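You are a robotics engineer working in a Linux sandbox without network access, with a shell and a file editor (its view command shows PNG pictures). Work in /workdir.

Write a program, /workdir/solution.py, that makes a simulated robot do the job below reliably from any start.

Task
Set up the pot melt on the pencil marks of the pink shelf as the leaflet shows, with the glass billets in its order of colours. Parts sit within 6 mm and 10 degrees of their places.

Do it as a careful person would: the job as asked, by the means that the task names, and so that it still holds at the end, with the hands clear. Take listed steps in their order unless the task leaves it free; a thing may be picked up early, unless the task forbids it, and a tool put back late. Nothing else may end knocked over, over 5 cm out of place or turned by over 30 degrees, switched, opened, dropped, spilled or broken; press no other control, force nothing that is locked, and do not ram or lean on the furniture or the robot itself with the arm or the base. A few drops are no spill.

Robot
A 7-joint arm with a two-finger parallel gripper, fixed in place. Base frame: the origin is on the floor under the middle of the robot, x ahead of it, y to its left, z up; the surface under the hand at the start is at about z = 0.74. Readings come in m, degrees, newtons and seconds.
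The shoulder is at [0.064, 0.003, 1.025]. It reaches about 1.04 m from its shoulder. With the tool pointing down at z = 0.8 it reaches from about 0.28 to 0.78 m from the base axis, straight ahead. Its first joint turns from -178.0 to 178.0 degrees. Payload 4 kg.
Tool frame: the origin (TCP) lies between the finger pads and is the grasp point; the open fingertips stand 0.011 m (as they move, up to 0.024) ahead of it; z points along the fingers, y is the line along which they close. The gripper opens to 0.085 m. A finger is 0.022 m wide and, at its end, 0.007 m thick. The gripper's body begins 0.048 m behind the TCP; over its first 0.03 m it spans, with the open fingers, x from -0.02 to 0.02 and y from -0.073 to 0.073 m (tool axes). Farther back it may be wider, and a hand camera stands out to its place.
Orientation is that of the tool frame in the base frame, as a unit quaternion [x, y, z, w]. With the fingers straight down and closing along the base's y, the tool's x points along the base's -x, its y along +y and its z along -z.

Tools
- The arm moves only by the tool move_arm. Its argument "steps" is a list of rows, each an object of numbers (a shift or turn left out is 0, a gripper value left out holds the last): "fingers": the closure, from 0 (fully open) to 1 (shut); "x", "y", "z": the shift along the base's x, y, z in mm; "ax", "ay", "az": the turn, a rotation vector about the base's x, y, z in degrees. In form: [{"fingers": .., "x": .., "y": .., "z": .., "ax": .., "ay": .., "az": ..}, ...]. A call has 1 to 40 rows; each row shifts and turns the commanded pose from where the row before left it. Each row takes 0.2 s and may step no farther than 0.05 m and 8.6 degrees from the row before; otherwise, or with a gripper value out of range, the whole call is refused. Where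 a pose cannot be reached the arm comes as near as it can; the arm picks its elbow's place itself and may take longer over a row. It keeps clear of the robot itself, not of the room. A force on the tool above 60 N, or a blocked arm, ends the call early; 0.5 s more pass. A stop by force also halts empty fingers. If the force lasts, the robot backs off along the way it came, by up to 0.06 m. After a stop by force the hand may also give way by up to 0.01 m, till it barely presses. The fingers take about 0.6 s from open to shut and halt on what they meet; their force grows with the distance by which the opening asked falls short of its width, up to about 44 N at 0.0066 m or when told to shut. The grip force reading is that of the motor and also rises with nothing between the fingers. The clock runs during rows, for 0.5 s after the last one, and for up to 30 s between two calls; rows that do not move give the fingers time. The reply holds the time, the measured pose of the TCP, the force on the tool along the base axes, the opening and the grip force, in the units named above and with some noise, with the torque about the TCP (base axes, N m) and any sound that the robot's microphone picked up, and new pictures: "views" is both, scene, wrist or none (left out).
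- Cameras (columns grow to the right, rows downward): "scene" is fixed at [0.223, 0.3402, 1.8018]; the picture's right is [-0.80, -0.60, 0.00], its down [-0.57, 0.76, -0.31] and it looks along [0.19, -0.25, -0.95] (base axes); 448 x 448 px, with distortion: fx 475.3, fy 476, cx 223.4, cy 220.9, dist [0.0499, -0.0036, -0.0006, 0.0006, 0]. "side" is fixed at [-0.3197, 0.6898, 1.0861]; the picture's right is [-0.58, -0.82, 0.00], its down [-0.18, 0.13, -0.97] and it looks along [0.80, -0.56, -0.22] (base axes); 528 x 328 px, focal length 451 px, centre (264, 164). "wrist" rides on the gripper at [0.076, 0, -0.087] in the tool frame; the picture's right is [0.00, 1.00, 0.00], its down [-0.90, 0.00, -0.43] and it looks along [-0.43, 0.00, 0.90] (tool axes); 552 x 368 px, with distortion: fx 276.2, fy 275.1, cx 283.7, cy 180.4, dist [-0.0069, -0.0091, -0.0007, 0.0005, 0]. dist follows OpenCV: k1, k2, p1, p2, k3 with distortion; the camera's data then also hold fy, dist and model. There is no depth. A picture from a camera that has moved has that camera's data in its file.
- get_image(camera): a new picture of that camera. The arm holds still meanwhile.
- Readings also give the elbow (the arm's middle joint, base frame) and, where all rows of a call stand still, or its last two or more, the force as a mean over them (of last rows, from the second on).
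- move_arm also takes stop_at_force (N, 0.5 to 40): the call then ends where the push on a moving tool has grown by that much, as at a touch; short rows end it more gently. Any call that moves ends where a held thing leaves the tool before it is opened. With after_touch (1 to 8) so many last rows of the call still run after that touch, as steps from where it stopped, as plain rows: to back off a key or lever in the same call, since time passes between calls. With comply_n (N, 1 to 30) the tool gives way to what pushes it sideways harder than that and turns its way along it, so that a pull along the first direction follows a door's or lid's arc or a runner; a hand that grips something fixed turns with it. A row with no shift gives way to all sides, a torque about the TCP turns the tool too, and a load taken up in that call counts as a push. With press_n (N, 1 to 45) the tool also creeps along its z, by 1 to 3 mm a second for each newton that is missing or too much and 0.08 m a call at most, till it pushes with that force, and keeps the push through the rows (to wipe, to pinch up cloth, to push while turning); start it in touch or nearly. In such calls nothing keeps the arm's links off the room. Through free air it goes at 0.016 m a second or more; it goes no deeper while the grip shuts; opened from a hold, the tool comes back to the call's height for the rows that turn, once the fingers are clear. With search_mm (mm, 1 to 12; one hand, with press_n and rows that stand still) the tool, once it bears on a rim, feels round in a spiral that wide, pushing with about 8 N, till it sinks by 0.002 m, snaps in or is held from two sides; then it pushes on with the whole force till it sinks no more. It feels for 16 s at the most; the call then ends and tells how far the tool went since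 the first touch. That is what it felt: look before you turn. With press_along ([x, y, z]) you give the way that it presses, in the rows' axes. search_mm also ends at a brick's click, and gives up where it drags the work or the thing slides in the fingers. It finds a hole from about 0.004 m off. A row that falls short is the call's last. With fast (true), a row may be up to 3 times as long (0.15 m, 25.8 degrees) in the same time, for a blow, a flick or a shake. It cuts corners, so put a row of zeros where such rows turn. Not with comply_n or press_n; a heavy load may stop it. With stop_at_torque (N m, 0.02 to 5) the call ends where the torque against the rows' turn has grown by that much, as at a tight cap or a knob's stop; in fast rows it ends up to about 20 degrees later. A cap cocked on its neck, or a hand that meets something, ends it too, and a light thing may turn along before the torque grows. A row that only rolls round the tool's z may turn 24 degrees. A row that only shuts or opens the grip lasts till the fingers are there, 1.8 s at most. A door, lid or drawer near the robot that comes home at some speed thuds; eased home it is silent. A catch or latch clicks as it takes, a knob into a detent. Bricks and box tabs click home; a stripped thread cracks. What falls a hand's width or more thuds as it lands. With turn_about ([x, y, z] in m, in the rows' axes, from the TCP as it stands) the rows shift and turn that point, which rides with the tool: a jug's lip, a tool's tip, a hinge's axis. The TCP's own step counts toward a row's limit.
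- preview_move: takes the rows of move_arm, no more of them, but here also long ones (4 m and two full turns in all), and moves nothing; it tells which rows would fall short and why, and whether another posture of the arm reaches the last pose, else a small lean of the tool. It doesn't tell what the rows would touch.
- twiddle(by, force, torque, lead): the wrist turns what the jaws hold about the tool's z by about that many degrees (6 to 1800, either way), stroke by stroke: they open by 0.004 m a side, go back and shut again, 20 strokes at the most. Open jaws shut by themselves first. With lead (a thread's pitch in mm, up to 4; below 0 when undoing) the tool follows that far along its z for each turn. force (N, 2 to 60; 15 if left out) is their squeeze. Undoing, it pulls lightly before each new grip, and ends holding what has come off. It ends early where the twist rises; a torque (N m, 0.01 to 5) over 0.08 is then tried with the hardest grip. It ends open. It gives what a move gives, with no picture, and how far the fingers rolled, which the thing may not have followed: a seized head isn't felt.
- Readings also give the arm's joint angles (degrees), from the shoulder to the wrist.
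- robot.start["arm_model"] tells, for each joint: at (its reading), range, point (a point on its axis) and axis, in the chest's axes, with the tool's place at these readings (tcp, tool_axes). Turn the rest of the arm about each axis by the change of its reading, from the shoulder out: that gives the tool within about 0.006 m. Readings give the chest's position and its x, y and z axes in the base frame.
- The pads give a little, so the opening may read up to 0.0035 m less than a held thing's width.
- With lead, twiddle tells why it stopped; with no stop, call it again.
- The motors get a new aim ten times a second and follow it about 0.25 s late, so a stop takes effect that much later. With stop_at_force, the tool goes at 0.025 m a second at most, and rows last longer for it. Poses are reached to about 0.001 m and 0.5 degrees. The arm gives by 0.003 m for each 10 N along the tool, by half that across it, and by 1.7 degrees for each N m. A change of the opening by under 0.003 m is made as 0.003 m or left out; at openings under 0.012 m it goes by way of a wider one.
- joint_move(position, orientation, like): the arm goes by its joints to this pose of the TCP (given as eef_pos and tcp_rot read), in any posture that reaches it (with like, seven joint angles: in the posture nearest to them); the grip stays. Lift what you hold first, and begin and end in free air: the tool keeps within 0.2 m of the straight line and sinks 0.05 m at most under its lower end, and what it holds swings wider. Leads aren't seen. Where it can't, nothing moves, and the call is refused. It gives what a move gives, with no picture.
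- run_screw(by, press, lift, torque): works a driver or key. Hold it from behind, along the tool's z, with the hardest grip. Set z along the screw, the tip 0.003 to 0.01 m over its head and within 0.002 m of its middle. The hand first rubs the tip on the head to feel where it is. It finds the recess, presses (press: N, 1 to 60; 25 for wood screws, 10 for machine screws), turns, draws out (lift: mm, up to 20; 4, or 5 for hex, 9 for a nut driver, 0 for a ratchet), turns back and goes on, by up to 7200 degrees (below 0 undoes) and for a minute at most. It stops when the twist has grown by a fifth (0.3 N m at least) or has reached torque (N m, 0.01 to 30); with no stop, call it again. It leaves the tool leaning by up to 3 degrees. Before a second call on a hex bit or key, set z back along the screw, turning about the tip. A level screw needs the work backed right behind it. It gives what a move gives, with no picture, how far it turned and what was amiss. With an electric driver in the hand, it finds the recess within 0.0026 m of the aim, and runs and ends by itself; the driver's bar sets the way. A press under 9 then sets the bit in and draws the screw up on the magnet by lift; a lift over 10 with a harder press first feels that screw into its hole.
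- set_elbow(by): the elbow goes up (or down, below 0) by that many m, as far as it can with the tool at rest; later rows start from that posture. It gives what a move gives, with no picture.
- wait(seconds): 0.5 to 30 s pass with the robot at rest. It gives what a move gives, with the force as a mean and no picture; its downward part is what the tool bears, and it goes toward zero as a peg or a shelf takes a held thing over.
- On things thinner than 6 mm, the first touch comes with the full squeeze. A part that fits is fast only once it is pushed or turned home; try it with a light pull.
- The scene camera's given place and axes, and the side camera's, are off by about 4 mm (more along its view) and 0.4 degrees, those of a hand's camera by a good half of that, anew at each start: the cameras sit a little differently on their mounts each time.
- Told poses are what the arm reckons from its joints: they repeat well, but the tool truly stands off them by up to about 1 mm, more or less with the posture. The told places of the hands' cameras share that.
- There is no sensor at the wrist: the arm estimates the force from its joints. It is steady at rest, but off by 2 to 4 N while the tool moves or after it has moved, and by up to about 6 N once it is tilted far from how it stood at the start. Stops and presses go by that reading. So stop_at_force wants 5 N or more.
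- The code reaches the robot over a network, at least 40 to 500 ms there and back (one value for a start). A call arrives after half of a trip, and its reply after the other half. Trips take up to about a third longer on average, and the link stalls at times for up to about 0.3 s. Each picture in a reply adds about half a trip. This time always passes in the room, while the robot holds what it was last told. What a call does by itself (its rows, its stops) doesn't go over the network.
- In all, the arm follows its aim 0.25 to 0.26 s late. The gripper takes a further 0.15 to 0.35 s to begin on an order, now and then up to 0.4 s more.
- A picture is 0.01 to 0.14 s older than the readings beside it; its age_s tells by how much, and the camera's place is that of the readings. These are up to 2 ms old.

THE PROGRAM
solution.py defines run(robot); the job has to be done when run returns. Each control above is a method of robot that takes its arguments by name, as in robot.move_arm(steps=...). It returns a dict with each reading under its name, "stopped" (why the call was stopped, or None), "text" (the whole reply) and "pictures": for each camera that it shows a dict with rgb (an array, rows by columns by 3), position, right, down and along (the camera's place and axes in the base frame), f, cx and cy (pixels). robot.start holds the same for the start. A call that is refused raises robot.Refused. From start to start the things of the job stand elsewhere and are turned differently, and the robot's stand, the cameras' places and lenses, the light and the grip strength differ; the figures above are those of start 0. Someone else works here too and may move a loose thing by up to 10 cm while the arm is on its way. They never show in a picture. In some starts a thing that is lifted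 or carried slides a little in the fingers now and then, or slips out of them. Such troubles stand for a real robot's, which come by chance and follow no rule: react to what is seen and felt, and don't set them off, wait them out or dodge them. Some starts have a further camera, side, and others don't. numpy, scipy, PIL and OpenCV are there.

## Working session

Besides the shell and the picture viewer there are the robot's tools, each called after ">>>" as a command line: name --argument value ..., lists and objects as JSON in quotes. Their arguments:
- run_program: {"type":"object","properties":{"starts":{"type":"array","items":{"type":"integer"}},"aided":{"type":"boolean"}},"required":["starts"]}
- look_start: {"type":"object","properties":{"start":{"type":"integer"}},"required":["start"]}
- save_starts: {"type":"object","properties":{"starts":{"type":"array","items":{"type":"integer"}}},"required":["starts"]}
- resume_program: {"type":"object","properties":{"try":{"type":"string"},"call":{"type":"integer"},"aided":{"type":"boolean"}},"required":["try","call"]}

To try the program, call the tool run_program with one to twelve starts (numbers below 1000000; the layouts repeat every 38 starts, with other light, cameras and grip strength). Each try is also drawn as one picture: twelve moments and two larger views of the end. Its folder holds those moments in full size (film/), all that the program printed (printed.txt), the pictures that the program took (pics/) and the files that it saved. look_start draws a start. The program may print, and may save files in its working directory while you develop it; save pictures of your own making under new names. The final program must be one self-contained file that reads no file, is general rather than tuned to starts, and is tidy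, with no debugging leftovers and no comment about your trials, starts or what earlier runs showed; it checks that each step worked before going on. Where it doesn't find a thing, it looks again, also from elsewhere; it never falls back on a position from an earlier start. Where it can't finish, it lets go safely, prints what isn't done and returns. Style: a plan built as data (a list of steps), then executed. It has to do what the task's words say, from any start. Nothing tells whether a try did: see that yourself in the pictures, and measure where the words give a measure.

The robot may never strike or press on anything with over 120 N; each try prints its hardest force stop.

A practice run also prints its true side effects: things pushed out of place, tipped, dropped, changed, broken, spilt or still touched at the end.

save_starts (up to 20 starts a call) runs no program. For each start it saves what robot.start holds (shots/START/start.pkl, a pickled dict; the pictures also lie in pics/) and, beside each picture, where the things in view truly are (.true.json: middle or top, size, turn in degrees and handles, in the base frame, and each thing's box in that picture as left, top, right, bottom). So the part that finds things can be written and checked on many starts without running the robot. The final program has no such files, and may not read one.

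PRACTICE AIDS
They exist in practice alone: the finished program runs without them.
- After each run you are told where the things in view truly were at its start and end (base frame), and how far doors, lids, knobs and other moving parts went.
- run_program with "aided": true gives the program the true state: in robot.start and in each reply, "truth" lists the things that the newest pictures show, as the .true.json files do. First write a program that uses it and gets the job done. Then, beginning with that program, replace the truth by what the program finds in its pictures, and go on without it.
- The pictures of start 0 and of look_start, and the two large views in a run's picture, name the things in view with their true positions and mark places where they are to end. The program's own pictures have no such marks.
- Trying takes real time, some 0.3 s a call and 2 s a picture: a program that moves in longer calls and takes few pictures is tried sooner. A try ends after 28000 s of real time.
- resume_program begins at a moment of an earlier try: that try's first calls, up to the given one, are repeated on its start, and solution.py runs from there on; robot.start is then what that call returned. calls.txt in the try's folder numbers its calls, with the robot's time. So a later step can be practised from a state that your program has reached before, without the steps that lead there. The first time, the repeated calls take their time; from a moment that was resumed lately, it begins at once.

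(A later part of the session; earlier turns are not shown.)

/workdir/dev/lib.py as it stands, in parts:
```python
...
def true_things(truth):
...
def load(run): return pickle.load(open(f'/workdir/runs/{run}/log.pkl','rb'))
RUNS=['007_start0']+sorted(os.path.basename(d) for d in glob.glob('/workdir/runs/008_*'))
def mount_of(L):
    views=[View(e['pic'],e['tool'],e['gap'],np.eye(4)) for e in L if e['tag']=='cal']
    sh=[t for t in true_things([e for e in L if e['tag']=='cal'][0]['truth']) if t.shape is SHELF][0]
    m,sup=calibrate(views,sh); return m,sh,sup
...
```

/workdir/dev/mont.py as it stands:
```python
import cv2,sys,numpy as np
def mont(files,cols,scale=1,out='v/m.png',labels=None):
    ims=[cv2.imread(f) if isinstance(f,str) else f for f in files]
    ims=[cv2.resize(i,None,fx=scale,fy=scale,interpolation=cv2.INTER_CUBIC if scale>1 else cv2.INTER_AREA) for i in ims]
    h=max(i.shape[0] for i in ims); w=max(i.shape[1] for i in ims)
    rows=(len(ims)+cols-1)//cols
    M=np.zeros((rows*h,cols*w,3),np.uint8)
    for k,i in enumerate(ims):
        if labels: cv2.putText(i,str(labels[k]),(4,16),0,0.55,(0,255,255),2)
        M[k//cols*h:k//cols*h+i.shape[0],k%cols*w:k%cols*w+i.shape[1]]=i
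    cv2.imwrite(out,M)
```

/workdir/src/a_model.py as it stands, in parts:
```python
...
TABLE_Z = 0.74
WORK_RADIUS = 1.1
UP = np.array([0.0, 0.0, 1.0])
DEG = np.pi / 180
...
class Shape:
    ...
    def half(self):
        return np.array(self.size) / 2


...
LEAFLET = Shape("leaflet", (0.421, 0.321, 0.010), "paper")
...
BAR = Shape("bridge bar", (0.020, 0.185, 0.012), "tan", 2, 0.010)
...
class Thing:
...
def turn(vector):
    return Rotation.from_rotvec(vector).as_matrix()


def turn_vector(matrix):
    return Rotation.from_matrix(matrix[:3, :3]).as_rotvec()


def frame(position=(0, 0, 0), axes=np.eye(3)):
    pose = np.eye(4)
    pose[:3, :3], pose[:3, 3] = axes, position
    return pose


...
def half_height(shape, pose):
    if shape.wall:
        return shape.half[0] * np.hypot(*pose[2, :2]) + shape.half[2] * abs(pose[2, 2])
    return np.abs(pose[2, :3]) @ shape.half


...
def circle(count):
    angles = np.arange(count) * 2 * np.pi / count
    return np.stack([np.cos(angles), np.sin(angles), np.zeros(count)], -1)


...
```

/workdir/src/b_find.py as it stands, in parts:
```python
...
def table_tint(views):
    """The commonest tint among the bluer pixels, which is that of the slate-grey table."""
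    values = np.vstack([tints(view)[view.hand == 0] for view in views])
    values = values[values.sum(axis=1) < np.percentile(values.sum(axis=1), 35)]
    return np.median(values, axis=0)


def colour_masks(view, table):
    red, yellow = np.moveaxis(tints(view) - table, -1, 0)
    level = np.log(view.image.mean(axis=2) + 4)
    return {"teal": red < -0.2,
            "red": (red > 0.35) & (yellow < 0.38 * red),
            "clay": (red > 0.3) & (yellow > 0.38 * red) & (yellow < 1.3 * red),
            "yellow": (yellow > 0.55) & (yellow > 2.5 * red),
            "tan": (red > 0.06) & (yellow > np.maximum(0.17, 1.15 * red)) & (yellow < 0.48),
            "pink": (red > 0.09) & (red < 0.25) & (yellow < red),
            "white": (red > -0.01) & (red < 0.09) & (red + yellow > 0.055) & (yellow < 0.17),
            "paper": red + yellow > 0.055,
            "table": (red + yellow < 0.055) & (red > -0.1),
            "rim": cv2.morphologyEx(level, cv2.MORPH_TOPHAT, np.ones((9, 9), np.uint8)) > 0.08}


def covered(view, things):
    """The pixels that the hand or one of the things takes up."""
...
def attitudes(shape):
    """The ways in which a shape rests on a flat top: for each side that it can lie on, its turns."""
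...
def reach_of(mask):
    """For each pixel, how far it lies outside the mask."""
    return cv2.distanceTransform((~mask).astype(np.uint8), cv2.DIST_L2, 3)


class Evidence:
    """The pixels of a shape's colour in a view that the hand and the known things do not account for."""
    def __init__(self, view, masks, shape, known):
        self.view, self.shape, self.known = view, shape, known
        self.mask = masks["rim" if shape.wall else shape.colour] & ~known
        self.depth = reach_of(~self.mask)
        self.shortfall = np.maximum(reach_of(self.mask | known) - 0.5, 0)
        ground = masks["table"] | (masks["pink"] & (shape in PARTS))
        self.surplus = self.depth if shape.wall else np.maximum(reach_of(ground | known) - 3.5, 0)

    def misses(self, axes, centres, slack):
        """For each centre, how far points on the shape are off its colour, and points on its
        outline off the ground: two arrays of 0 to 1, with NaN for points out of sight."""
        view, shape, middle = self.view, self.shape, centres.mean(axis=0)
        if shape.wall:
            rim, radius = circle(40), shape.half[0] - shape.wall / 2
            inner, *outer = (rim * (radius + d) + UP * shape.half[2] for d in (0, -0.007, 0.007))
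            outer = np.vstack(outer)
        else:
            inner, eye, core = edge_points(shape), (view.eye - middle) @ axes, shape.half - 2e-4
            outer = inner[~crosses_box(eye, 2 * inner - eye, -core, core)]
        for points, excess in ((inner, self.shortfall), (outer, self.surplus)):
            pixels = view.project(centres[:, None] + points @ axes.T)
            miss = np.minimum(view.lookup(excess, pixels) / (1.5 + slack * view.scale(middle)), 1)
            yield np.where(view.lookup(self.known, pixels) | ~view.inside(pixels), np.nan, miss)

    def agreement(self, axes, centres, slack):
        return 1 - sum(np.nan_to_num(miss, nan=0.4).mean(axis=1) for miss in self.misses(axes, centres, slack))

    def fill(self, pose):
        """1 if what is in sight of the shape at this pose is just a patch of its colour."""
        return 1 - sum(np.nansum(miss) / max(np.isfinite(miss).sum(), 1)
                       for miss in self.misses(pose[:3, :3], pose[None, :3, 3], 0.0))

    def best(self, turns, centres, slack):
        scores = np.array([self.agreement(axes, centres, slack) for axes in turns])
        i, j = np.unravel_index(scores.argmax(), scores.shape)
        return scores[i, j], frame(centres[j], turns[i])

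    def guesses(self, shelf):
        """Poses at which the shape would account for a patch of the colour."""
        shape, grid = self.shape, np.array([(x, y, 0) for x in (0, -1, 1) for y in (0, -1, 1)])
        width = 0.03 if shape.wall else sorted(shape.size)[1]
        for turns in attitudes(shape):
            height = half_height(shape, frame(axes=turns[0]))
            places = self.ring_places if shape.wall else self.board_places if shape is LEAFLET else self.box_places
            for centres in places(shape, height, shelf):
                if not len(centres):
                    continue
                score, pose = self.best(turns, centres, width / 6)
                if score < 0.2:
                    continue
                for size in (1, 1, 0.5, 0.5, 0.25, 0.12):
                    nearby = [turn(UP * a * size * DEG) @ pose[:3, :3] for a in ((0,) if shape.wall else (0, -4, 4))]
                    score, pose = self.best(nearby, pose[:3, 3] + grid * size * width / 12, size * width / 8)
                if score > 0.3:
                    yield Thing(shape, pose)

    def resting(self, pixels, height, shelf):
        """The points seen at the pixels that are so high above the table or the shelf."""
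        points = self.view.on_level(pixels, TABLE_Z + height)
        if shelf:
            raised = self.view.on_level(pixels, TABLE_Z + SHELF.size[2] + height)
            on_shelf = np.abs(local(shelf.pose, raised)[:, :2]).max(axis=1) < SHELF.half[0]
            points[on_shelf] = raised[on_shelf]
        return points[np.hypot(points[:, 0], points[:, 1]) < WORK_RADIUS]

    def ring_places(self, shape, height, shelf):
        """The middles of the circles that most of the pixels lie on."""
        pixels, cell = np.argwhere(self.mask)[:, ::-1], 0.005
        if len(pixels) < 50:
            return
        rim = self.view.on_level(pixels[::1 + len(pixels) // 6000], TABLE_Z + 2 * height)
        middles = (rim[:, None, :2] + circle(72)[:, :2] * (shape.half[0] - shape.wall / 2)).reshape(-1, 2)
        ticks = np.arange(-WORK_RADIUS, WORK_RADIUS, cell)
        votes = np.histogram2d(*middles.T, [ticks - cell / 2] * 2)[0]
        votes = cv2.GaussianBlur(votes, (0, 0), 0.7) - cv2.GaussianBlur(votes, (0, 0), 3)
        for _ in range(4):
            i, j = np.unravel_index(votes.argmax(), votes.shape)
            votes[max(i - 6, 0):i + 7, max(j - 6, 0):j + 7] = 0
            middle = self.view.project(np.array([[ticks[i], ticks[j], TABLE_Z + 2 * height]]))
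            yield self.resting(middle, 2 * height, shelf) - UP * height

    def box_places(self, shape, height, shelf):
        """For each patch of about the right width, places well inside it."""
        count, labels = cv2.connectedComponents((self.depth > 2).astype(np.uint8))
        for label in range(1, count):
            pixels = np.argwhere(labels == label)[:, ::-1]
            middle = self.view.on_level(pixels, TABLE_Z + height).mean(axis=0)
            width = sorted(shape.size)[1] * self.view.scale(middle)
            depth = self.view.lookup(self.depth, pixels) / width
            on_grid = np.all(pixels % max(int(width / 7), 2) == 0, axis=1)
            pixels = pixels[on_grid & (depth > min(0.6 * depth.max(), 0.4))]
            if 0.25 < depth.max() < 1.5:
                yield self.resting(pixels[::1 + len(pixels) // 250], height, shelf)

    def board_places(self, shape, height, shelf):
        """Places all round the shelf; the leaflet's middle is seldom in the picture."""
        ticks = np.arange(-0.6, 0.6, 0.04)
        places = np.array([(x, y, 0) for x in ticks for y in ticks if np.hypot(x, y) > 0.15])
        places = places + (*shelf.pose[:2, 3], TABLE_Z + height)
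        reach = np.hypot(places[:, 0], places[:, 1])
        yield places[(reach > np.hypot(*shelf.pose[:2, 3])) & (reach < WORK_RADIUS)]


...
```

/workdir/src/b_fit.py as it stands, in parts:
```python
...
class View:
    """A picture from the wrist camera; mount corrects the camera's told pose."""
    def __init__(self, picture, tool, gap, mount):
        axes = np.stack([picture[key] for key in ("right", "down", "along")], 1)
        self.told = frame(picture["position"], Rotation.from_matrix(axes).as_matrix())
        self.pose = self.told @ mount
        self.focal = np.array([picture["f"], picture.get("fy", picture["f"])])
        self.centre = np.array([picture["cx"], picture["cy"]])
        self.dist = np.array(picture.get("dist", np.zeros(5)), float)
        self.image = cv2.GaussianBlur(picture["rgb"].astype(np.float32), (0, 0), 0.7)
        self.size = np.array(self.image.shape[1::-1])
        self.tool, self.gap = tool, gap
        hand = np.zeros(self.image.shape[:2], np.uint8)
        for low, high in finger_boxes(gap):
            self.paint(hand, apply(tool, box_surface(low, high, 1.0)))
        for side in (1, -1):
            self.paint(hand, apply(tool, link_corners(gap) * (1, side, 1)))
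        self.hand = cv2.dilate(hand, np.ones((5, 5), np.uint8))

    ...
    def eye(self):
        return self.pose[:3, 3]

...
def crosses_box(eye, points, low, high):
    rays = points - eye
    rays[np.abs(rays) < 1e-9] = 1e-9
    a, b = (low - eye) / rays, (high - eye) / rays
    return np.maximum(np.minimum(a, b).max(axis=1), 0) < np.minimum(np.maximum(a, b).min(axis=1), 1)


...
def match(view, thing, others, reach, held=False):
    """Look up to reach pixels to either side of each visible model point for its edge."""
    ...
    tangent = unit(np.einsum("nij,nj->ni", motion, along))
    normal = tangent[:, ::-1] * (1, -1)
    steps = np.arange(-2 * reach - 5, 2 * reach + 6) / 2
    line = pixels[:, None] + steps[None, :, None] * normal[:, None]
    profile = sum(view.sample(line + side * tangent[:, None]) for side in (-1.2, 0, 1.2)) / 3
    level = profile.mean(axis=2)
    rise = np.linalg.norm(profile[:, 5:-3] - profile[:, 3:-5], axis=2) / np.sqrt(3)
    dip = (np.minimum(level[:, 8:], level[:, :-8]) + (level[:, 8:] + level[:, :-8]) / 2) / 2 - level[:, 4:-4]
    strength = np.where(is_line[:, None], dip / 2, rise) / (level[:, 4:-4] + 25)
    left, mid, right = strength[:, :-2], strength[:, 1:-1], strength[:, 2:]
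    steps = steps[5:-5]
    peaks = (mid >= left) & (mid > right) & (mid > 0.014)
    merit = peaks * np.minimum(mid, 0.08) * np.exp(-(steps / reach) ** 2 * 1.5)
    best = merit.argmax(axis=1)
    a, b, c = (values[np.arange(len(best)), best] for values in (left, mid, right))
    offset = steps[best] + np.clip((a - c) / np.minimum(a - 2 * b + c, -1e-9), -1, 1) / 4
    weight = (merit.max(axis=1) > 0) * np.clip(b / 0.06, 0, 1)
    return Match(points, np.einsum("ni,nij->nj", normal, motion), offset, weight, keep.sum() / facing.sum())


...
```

View /workdir/v/a.png

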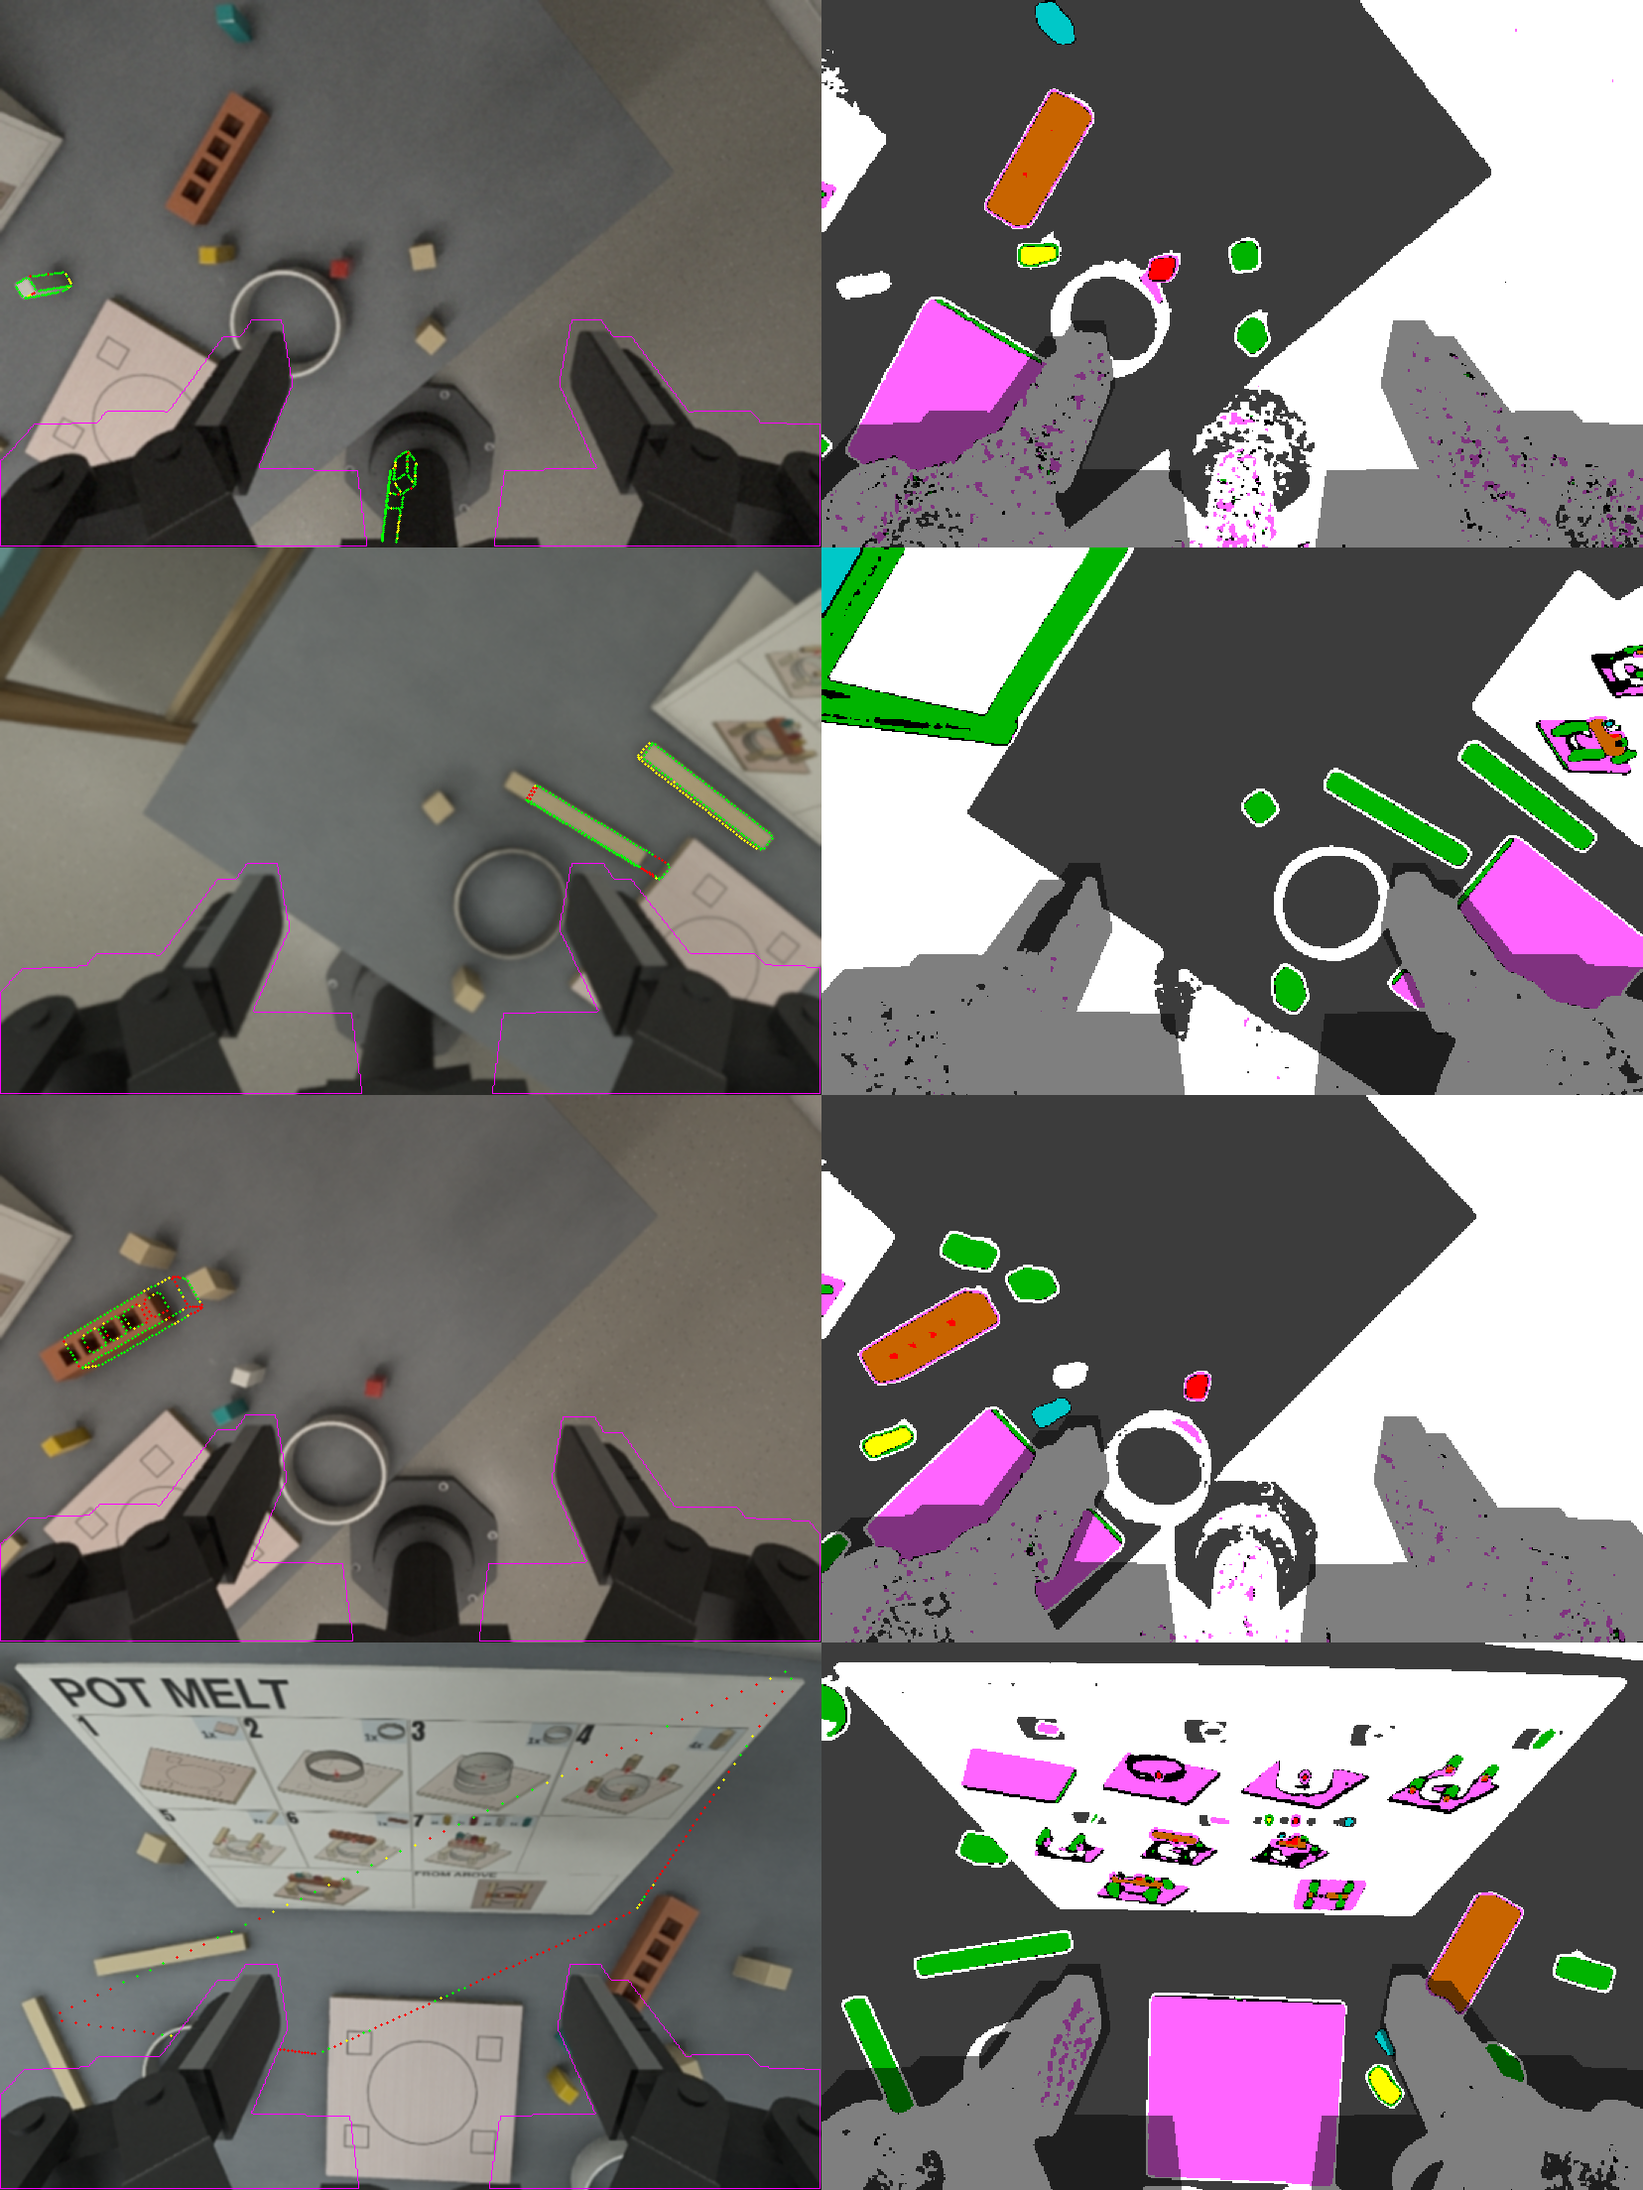

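```bash
cd /workdir && python - <<'EOF'
p='src/b_find.py'; s=open(p).read()
s=s.replace('''        self.surplus = self.depth if shape.wall else np.maximum(reach_of(ground | known) - 3.5, 0)
''','''        self.surplus = self.depth if shape.wall else np.maximum(
            np.maximum(self.depth - 2.5, reach_of(ground | known) - 8), 0)
''')
s=s.replace('''            outer = inner[~crosses_box(eye, 2 * inner - eye, -core, core)]
''','''            outer = inner[~crosses_box(eye, 2 * inner - eye, -core, core)]
            inner = np.vstack([outer, 0.7 * outer[::2]])
''')
old=s[s.index("    def guesses(self"):s.index("    def resting(")]
new='''    def guesses(self, shelf):
        """Poses at which the shape would account for a patch of the colour."""
        shape, grid = self.shape, np.array([(x, y, 0) for x in (0, -1, 1) for y in (0, -1, 1)])
        length = 0.04 if shape.wall else max(shape.size)
        places = self.ring_places if shape.wall else self.board_places if shape is LEAFLET else self.box_places
        for turns in attitudes(shape):
            for centres in places(half_height(shape, frame(axes=turns[0])), shelf):
                score, pose = self.best(turns, centres, length / 12) if len(centres) else (0, None)
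                if score < 0.2:
                    continue
                for size in (1, 1, 0.5, 0.5, 0.25, 0.25, 0.12):
                    nearby = [turn(UP * a * size * DEG) @ pose[:3, :3] for a in ((0,) if shape.wall else (0, -4, 4))]
                    heading = turn(UP * np.arctan2(pose[1, 0], pose[0, 0]))
                    steps = (grid * size * (0.0025 if shape.wall else shape.half / 8)) @ heading.T
                    score, pose = self.best(nearby, pose[:3, 3] + steps, size * length / 16)
                if score > 0.3:
                    yield Thing(shape, pose)

'''
s=s.replace(old,new)
s=s.replace("def ring_places(self, shape, height, shelf):","def ring_places(self, height, shelf):").replace("def box_places(self, shape, height, shelf):","def box_places(self, height, shelf):").replace("def board_places(self, shape, height, shelf):","def board_places(self, height, shelf):")
s=s.replace("circle(72)[:, :2] * (shape.half[0] - shape.wall / 2)","circle(72)[:, :2] * (self.shape.half[0] - self.shape.wall / 2)").replace("width = sorted(shape.size)[1] * self","width = sorted(self.shape.size)[1] * self")
s=s.replace('''return points[np.hypot(points[:, 0], points[:, 1]) < WORK_RADIUS]''','''reach = np.hypot(points[:, 0], points[:, 1])
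        return points[(reach > STAND_RADIUS) & (reach < WORK_RADIUS)]''')
s=s.replace('''(red + yellow > 0.055) & (yellow < 0.17),''','''(red + yellow > 0.055) & (yellow < 0.17) & lit,''')
s=s.replace('''    return {"teal"''','''    lit = level > np.median(level[view.hand == 0]) - 0.9
    return {"teal"''')
open(p,'w').write(s)
p='src/b_fit.py'; s=open(p).read()
s=s.replace('''        self.size = np.array(self.image.shape[1::-1])
''','''        self.size = np.array(self.image.shape[1::-1])
        self.grain = np.median(np.linalg.norm(self.image[:, 1:] - self.image[:, :-1], axis=2)) / np.sqrt(3)
''')
s=s.replace('''    strength = np.where(is_line[:, None], dip / 2, rise) / (level[:, 4:-4] + 25)
''','''    strength = (np.where(is_line[:, None], dip / 2, rise) - view.grain) / (level[:, 4:-4] + 25)
''').replace("(mid > 0.014)","(mid > 0.009)")
open(p,'w').write(s)
EOF
sed -i 's/^WORK_RADIUS = 1.1$/STAND_RADIUS, WORK_RADIUS = 0.2, 1.1/' src/a_model.py
cd dev; export OMP_NUM_THREADS=1; python t8.py & python t8.py 1 > o1.txt; wait; cat o1.txt; python -c "
from lib import *
for r in RUNS:
    e=load(r)[7]; print(View(e['pic'],e['tool'],e['gap'],np.eye(4)).grain,end=' ')"
```

```text
  missed leaflet 007_start0 0 [0.17 0.55 0.5 ]
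  missed white billet 007_start0 0 [0.   0.28 0.  ]
  missed leaflet 008_start10 0 [0.37 0.71 0.35]
  missed prop 008_start10 0 [0.81 0.   0.  ]
  missed red billet 008_start10 0 [0. 0. 0.]
  missed teal billet 008_start10 0 [0.   0.23 0.69]
  missed leaflet 008_start14 0 [0.29 0.51 0.22]
  missed leaflet 008_start17 0 [0.24 0.42 0.14]
  missed leaflet 008_start2 0 [0.24 0.42 0.12]
  missed leaflet 008_start21 0 [0.19 0.55 0.36]
  missed leaflet 008_start23 0 [0.38 0.65 0.34]
  missed leaflet 008_start3 0 [0.01 0.43 0.36]
  missed leaflet 008_start5 0 [0.21 0.4  0.13]
  missed white billet 008_start5 0 [0.   0.18 0.59]
shelf 9 t 0.087 min [-0.46  0.2   0.  ] med [0.01 0.9  0.  ] max [0.64 3.1  0.  ]
     bad [(-1.84, 39.1, 22.0, '21', 0.0)]
leaflet 1 t 0.487 min [0 0 0] med [0. 0. 0.] max [0 0 0]
     bad [(0.0, 552.4, 22.0, '0', 0.0), (-0.14, 558.3, 3.0, '10', 0.0), (-0.57, 215.5, 65.0, '21', 0.0), (-0.59, 473.9, 64.0, '2', 0.0), (-0.65, 601.0, 69.0, '2', 0.0), (-0.69, 338.9, 93.0, '0', 0.0)]
crucible 9 t 0.102 min [-0.1  0.4  0. ] med [0.42 1.3  0.  ] max [0.66 4.   1.  ]
     bad [(-0.55, 40.7, 0.0, '10', 0.0)]
bridge bar 18 t 0.493 min [-0.51  0.4   0.  ] med [0.41 1.25 0.  ] max [0.73 3.1  1.  ]
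     bad [(-0.18, 545.0, 1.0, '5', 0.0), (-0.28, 436.5, 85.0, '14', 0.0), (-0.33, 311.7, 3.0, '0', 0.0), (-0.34, 514.6, 77.0, '23', 0.0), (-0.37, 367.9, 1.0, '21', 0.0), (-0.39, 449.3, 87.0, '2', 0.0)]
fibre liner 9 t 0.179 min [0.2 0.2 1. ] med [0.42 1.   3.  ] max [0.54 2.6  5.  ]
     bad [(0.04, 541.2, 2.0, '10', 0.0), (0.02, 533.7, 2.0, '14', 0.0), (-0.04, 472.4, 1.0, '23', 0.0), (-0.11, 532.4, 4.0, '0', 0.0), (-0.15, 507.6, 3.0, '21', 0.0), (-0.25, 454.4, 5.0, '17', 0.0)]
steel ring 9 t 0.177 min [0.29 0.6  1.  ] med [0.58 1.   2.  ] max [0.91 4.   4.  ]
     bad [(0.11, 506.4, 4.0, '21', 0.0), (0.03, 536.7, 3.0, '10', 0.0), (-0.08, 446.7, 4.0, '17', 0.0), (-0.14, 530.0, 1.0, '0', 0.0), (-0.18, 462.9, 2.0, '23', 0.0), (-0.24, 526.3, 1.0, '14', 0.0)]
prop 35 t 0.42 min [-0.34  0.3   0.  ] med [0.3 1.1 1. ] max [ 0.69  4.2  10.  ]
     bad [(-0.04, 2.1, 25.0, '10', 0.0), (-0.06, 257.4, 98.0, '10', 0.0), (-0.09, 272.3, 24.0, '2', 0.0), (-0.14, 331.3, 13.0, '14', 0.0), (-0.18, 382.3, 35.0, '17', 0.0), (-0.19, 530.6, 5.0, '0', 0.0)]
red billet 8 t 0.087 min [0.19 0.8  0.  ] med [0.28 1.25 3.5 ] max [0.66 4.6  8.  ]
     bad []
teal billet 8 t 0.093 min [0.19 0.1  1.  ] med [0.54 0.9  3.5 ] max [ 0.83  2.   11.  ]
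     bad [(0.08, 3.2, 40.0, '10', 0.0)]
white billet 7 t 0.691 min [0.26 0.7  1.  ] med [0.65 1.5  5.  ] max [ 0.84  2.5  13.  ]
     bad [(0.27, 460.4, 4.0, '3', 0.0), (0.25, 619.3, 4.0, '17', 0.0), (0.13, 272.6, 92.0, '3', 0.0), (0.12, 404.6, 19.0, '2', 0.0), (0.11, 448.0, 94.0, '21', 0.0), (0.09, 834.2, 15.0, '14', 0.0)]
yellow billet 9 t 0.114 min [-0.18  0.3   0.  ] med [0.26 1.6  2.  ] max [0.46 4.4  6.  ]
     bad []
  missed bridge bar 007_start0 0 [0.84]
  missed yellow billet 007_start0 2 [0.79]
  missed prop 008_start10 0 [0.81]
  missed leaflet 008_start10 1 [0.71]
  missed crucible 008_start10 1 [0.76]
  missed bridge bar 008_start14 0 [1.]
  missed red billet 008_start23 1 [1.]
  missed red billet 008_start23 2 [1.]
leaflet 1 t 0.137 min [0 0 0] med [0. 0. 0.] max [0 0 0]
     bad [(0.0, 339.4, 93.0, '0', 0.0), (0.0, 551.0, 21.0, '0', 2.0), (-0.15, 558.3, 3.0, '10', 0.0), (-0.52, 38.2, 14.0, '0', 1.0), (-0.54, 216.8, 59.0, '5', 1.0), (-0.54, 496.3, 58.0, '5', 2.0)]
bridge bar 33 t 0.125 min [-0.   0.4  0. ] med [0.26 1.3  0.  ] max [0.45 3.8  1.  ]
     bad [(0.32, 25.9, 0.0, '14', 0.0), (0.03, 13.2, 0.0, '0', 0.0), (0.0, 23.3, 0.0, '23', 0.0), (-0.15, 772.1, 25.0, '10', 1.0), (-0.16, 544.0, 1.0, '5', 0.0), (-0.17, 220.0, 60.0, '23', 1.0)]
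fibre liner 13 t 0.039 min [0.02 0.4  1.  ] med [0.36 1.1  3.  ] max [0.54 2.6  5.  ]
     bad [(0.19, 506.4, 3.0, '21', 1.0), (0.19, 511.9, 4.0, '5', 1.0), (0.16, 446.0, 5.0, '17', 1.0), (0.11, 501.5, 5.0, '2', 1.0), (0.09, 443.3, 1.0, '3', 1.0), (0.07, 455.6, 5.0, '17', 0.0)]
steel ring 17 t 0.039 min [0.  0.3 1. ] med [0.34 1.4  2.  ] max [0.55 3.8  4.  ]
     bad [(0.13, 506.2, 4.0, '21', 2.0), (0.03, 536.6, 3.0, '10', 2.0), (0.03, 512.1, 2.0, '5', 2.0), (0.02, 499.3, 4.0, '2', 2.0), (0.0, 455.8, 4.0, '17', 1.0), (-0.01, 507.5, 4.0, '2', 1.0)]
prop 55 t 0.089 min [-0.04  0.2   0.  ] med [0.25 1.1  1.  ] max [0.41 4.3  9.  ]
     bad [(0.12, 20.4, 90.0, '0', 1.0), (0.01, 13.9, 90.0, '21', 1.0), (-0.0, 17.9, 96.0, '14', 1.0), (-0.02, 2.1, 25.0, '10', 0.0), (-0.04, 15.2, 8.0, '0', 1.0), (-0.05, 257.2, 98.0, '10', 1.0)]
teal billet 14 t 0.02 min [0.04 0.1  0.  ] med [0.37 1.   3.  ] max [ 0.53  3.5  13.  ]
     bad [(0.04, 3.3, 41.0, '10', 2.0), (0.02, 17.2, 45.0, '0', 0.0)]
white billet 11 t 0.158 min [0.3 0.4 1. ] med [0.38 1.4  5.  ] max [ 0.5  2.5 13. ]
     bad [(0.27, 460.4, 4.0, '3', 1.0), (0.25, 619.3, 4.0, '17', 0.0), (0.22, 181.0, 90.0, '17', 1.0), (0.17, 465.6, 90.0, '23', 1.0), (0.16, 272.6, 92.0, '3', 2.0), (0.12, 404.5, 19.0, '2', 1.0)]
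yellow billet 18 t 0.023 min [-0.02  0.4   0.  ] med [0.21 1.45 3.  ] max [ 0.33  3.7  14.  ]
     bad [(0.14, 21.1, 90.0, '0', 2.0)]
shelf 12 t 0.02 min [-0.09  0.3   0.  ] med [0.12 1.1  0.  ] max [0.49 3.9  1.  ]
     bad [(-0.4, 38.1, 21.0, '21', 0.0), (-0.41, 17.2, 45.0, '3', 2.0)]
red billet 12 t 0.018 min [0.1 0.5 0. ] med [0.26 1.35 3.5 ] max [ 0.38  2.6  10.  ]
     bad [(0.39, 18.9, 90.0, '23', 1.0), (0.12, 1.6, 39.0, '14', 1.0), (0.07, 1.6, 18.0, '23', 2.0)]
crucible 16 t 0.024 min [0.12 0.5  0.  ] med [0.29 1.2  0.  ] max [0.39 3.8  1.  ]
     bad [(-0.15, 40.6, 0.0, '10', 1.0)]
0.49245038258930596 0.4496682701453886 0.4175847055319393 0.45413239631328717 0.7946532754766299 0.4029617612254341 0.4965787090675091 0.4608285683587561 0.5849334644777252 
```

```bash
cd /workdir/dev && cat > t9.py <<'EOF'
from lib import *
for run,k,shape in (('008_start10',1,LEAFLET),('008_start2',1,LEAFLET),('008_start14',0,BAR)):
    L=load(run); m,sh,_=mount_of(L)
    e=[e for e in L if e['tag']=='survey2'][k]; v=View(e['pic'],e['tool'],e['gap'],m); M=colour_masks(v,table_tint([v]))
    T=true_things(e['truth']); known=[t for t in T if t.shape is LEAFLET and shape is not LEAFLET]
    E=Evidence(v,M,shape,covered(v,known))
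    for t in T:
        if t.shape is shape:
            print(t.pose[:3,3],turn_vector(t.pose)/DEG,[E.agreement(t.pose[:3,:3],t.pose[None,:3,3],s) for s in (0.035,0.015,0)],E.fill(t.pose),match(v,t,[],2).support)
    turns=attitudes(shape)[0]
    for c in (E.board_places if shape is LEAFLET else E.box_places)(half_height(shape,frame(axes=turns[0])),sh):
        if len(c):
            s,p=E.best(turns,c,max(shape.size)/12); print('  coarse',len(c),round(s,2),p[:3,3],turn_vector(p)/DEG)
EOF
python t9.py
```

```text
[0.74 0.06 0.88] [ 47.62 -45.19 -78.28] [array([0.69]), array([0.69]), array([0.69])] 1.0 0.983676240214328
  coarse 585 0.7 [0.63 0.02 0.88] [ 54.22 -31.3  -54.22]
[0.65 0.66 0.88] [ 58.05 -18.3  -31.7 ] [array([0.47]), array([0.46]), array([0.43])] 0.9025066667132907 0.8704583202701092
  coarse 479 0.63 [0.39 0.52 0.88] [ 46.72 -46.72 -80.93]
[0.33 0.55 0.75] [ 0.  0. 50.] [array([0.99]), array([0.98]), array([0.85])] 0.846754390942423 0.9572696620627442
[0.49 0.55 0.75] [  -0.   -0. -136.] [array([0.98]), array([0.96]), array([0.76])] 0.7578484867558335 0.5579718738011118
  coarse 246 0.58 [-0.01  0.83  0.75] [  0.   0. 138.]
  coarse 13 0.5 [0.56 0.63 0.75] [  0.   0. 138.]
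  coarse 153 0.94 [0.49 0.56 0.75] [ 0.  0. 42.]
  coarse 13 0.58 [0.55 0.6  0.75] [  0.   0. 108.]
  coarse 137 0.97 [0.36 0.54 0.75] [ 0.  0. 48.]
  coarse 23 0.37 [0.18 0.6  0.75] [ 0.  0. 96.]
  coarse 45 0.37 [0.18 0.35 0.75] [ 0.  0. 12.]
```

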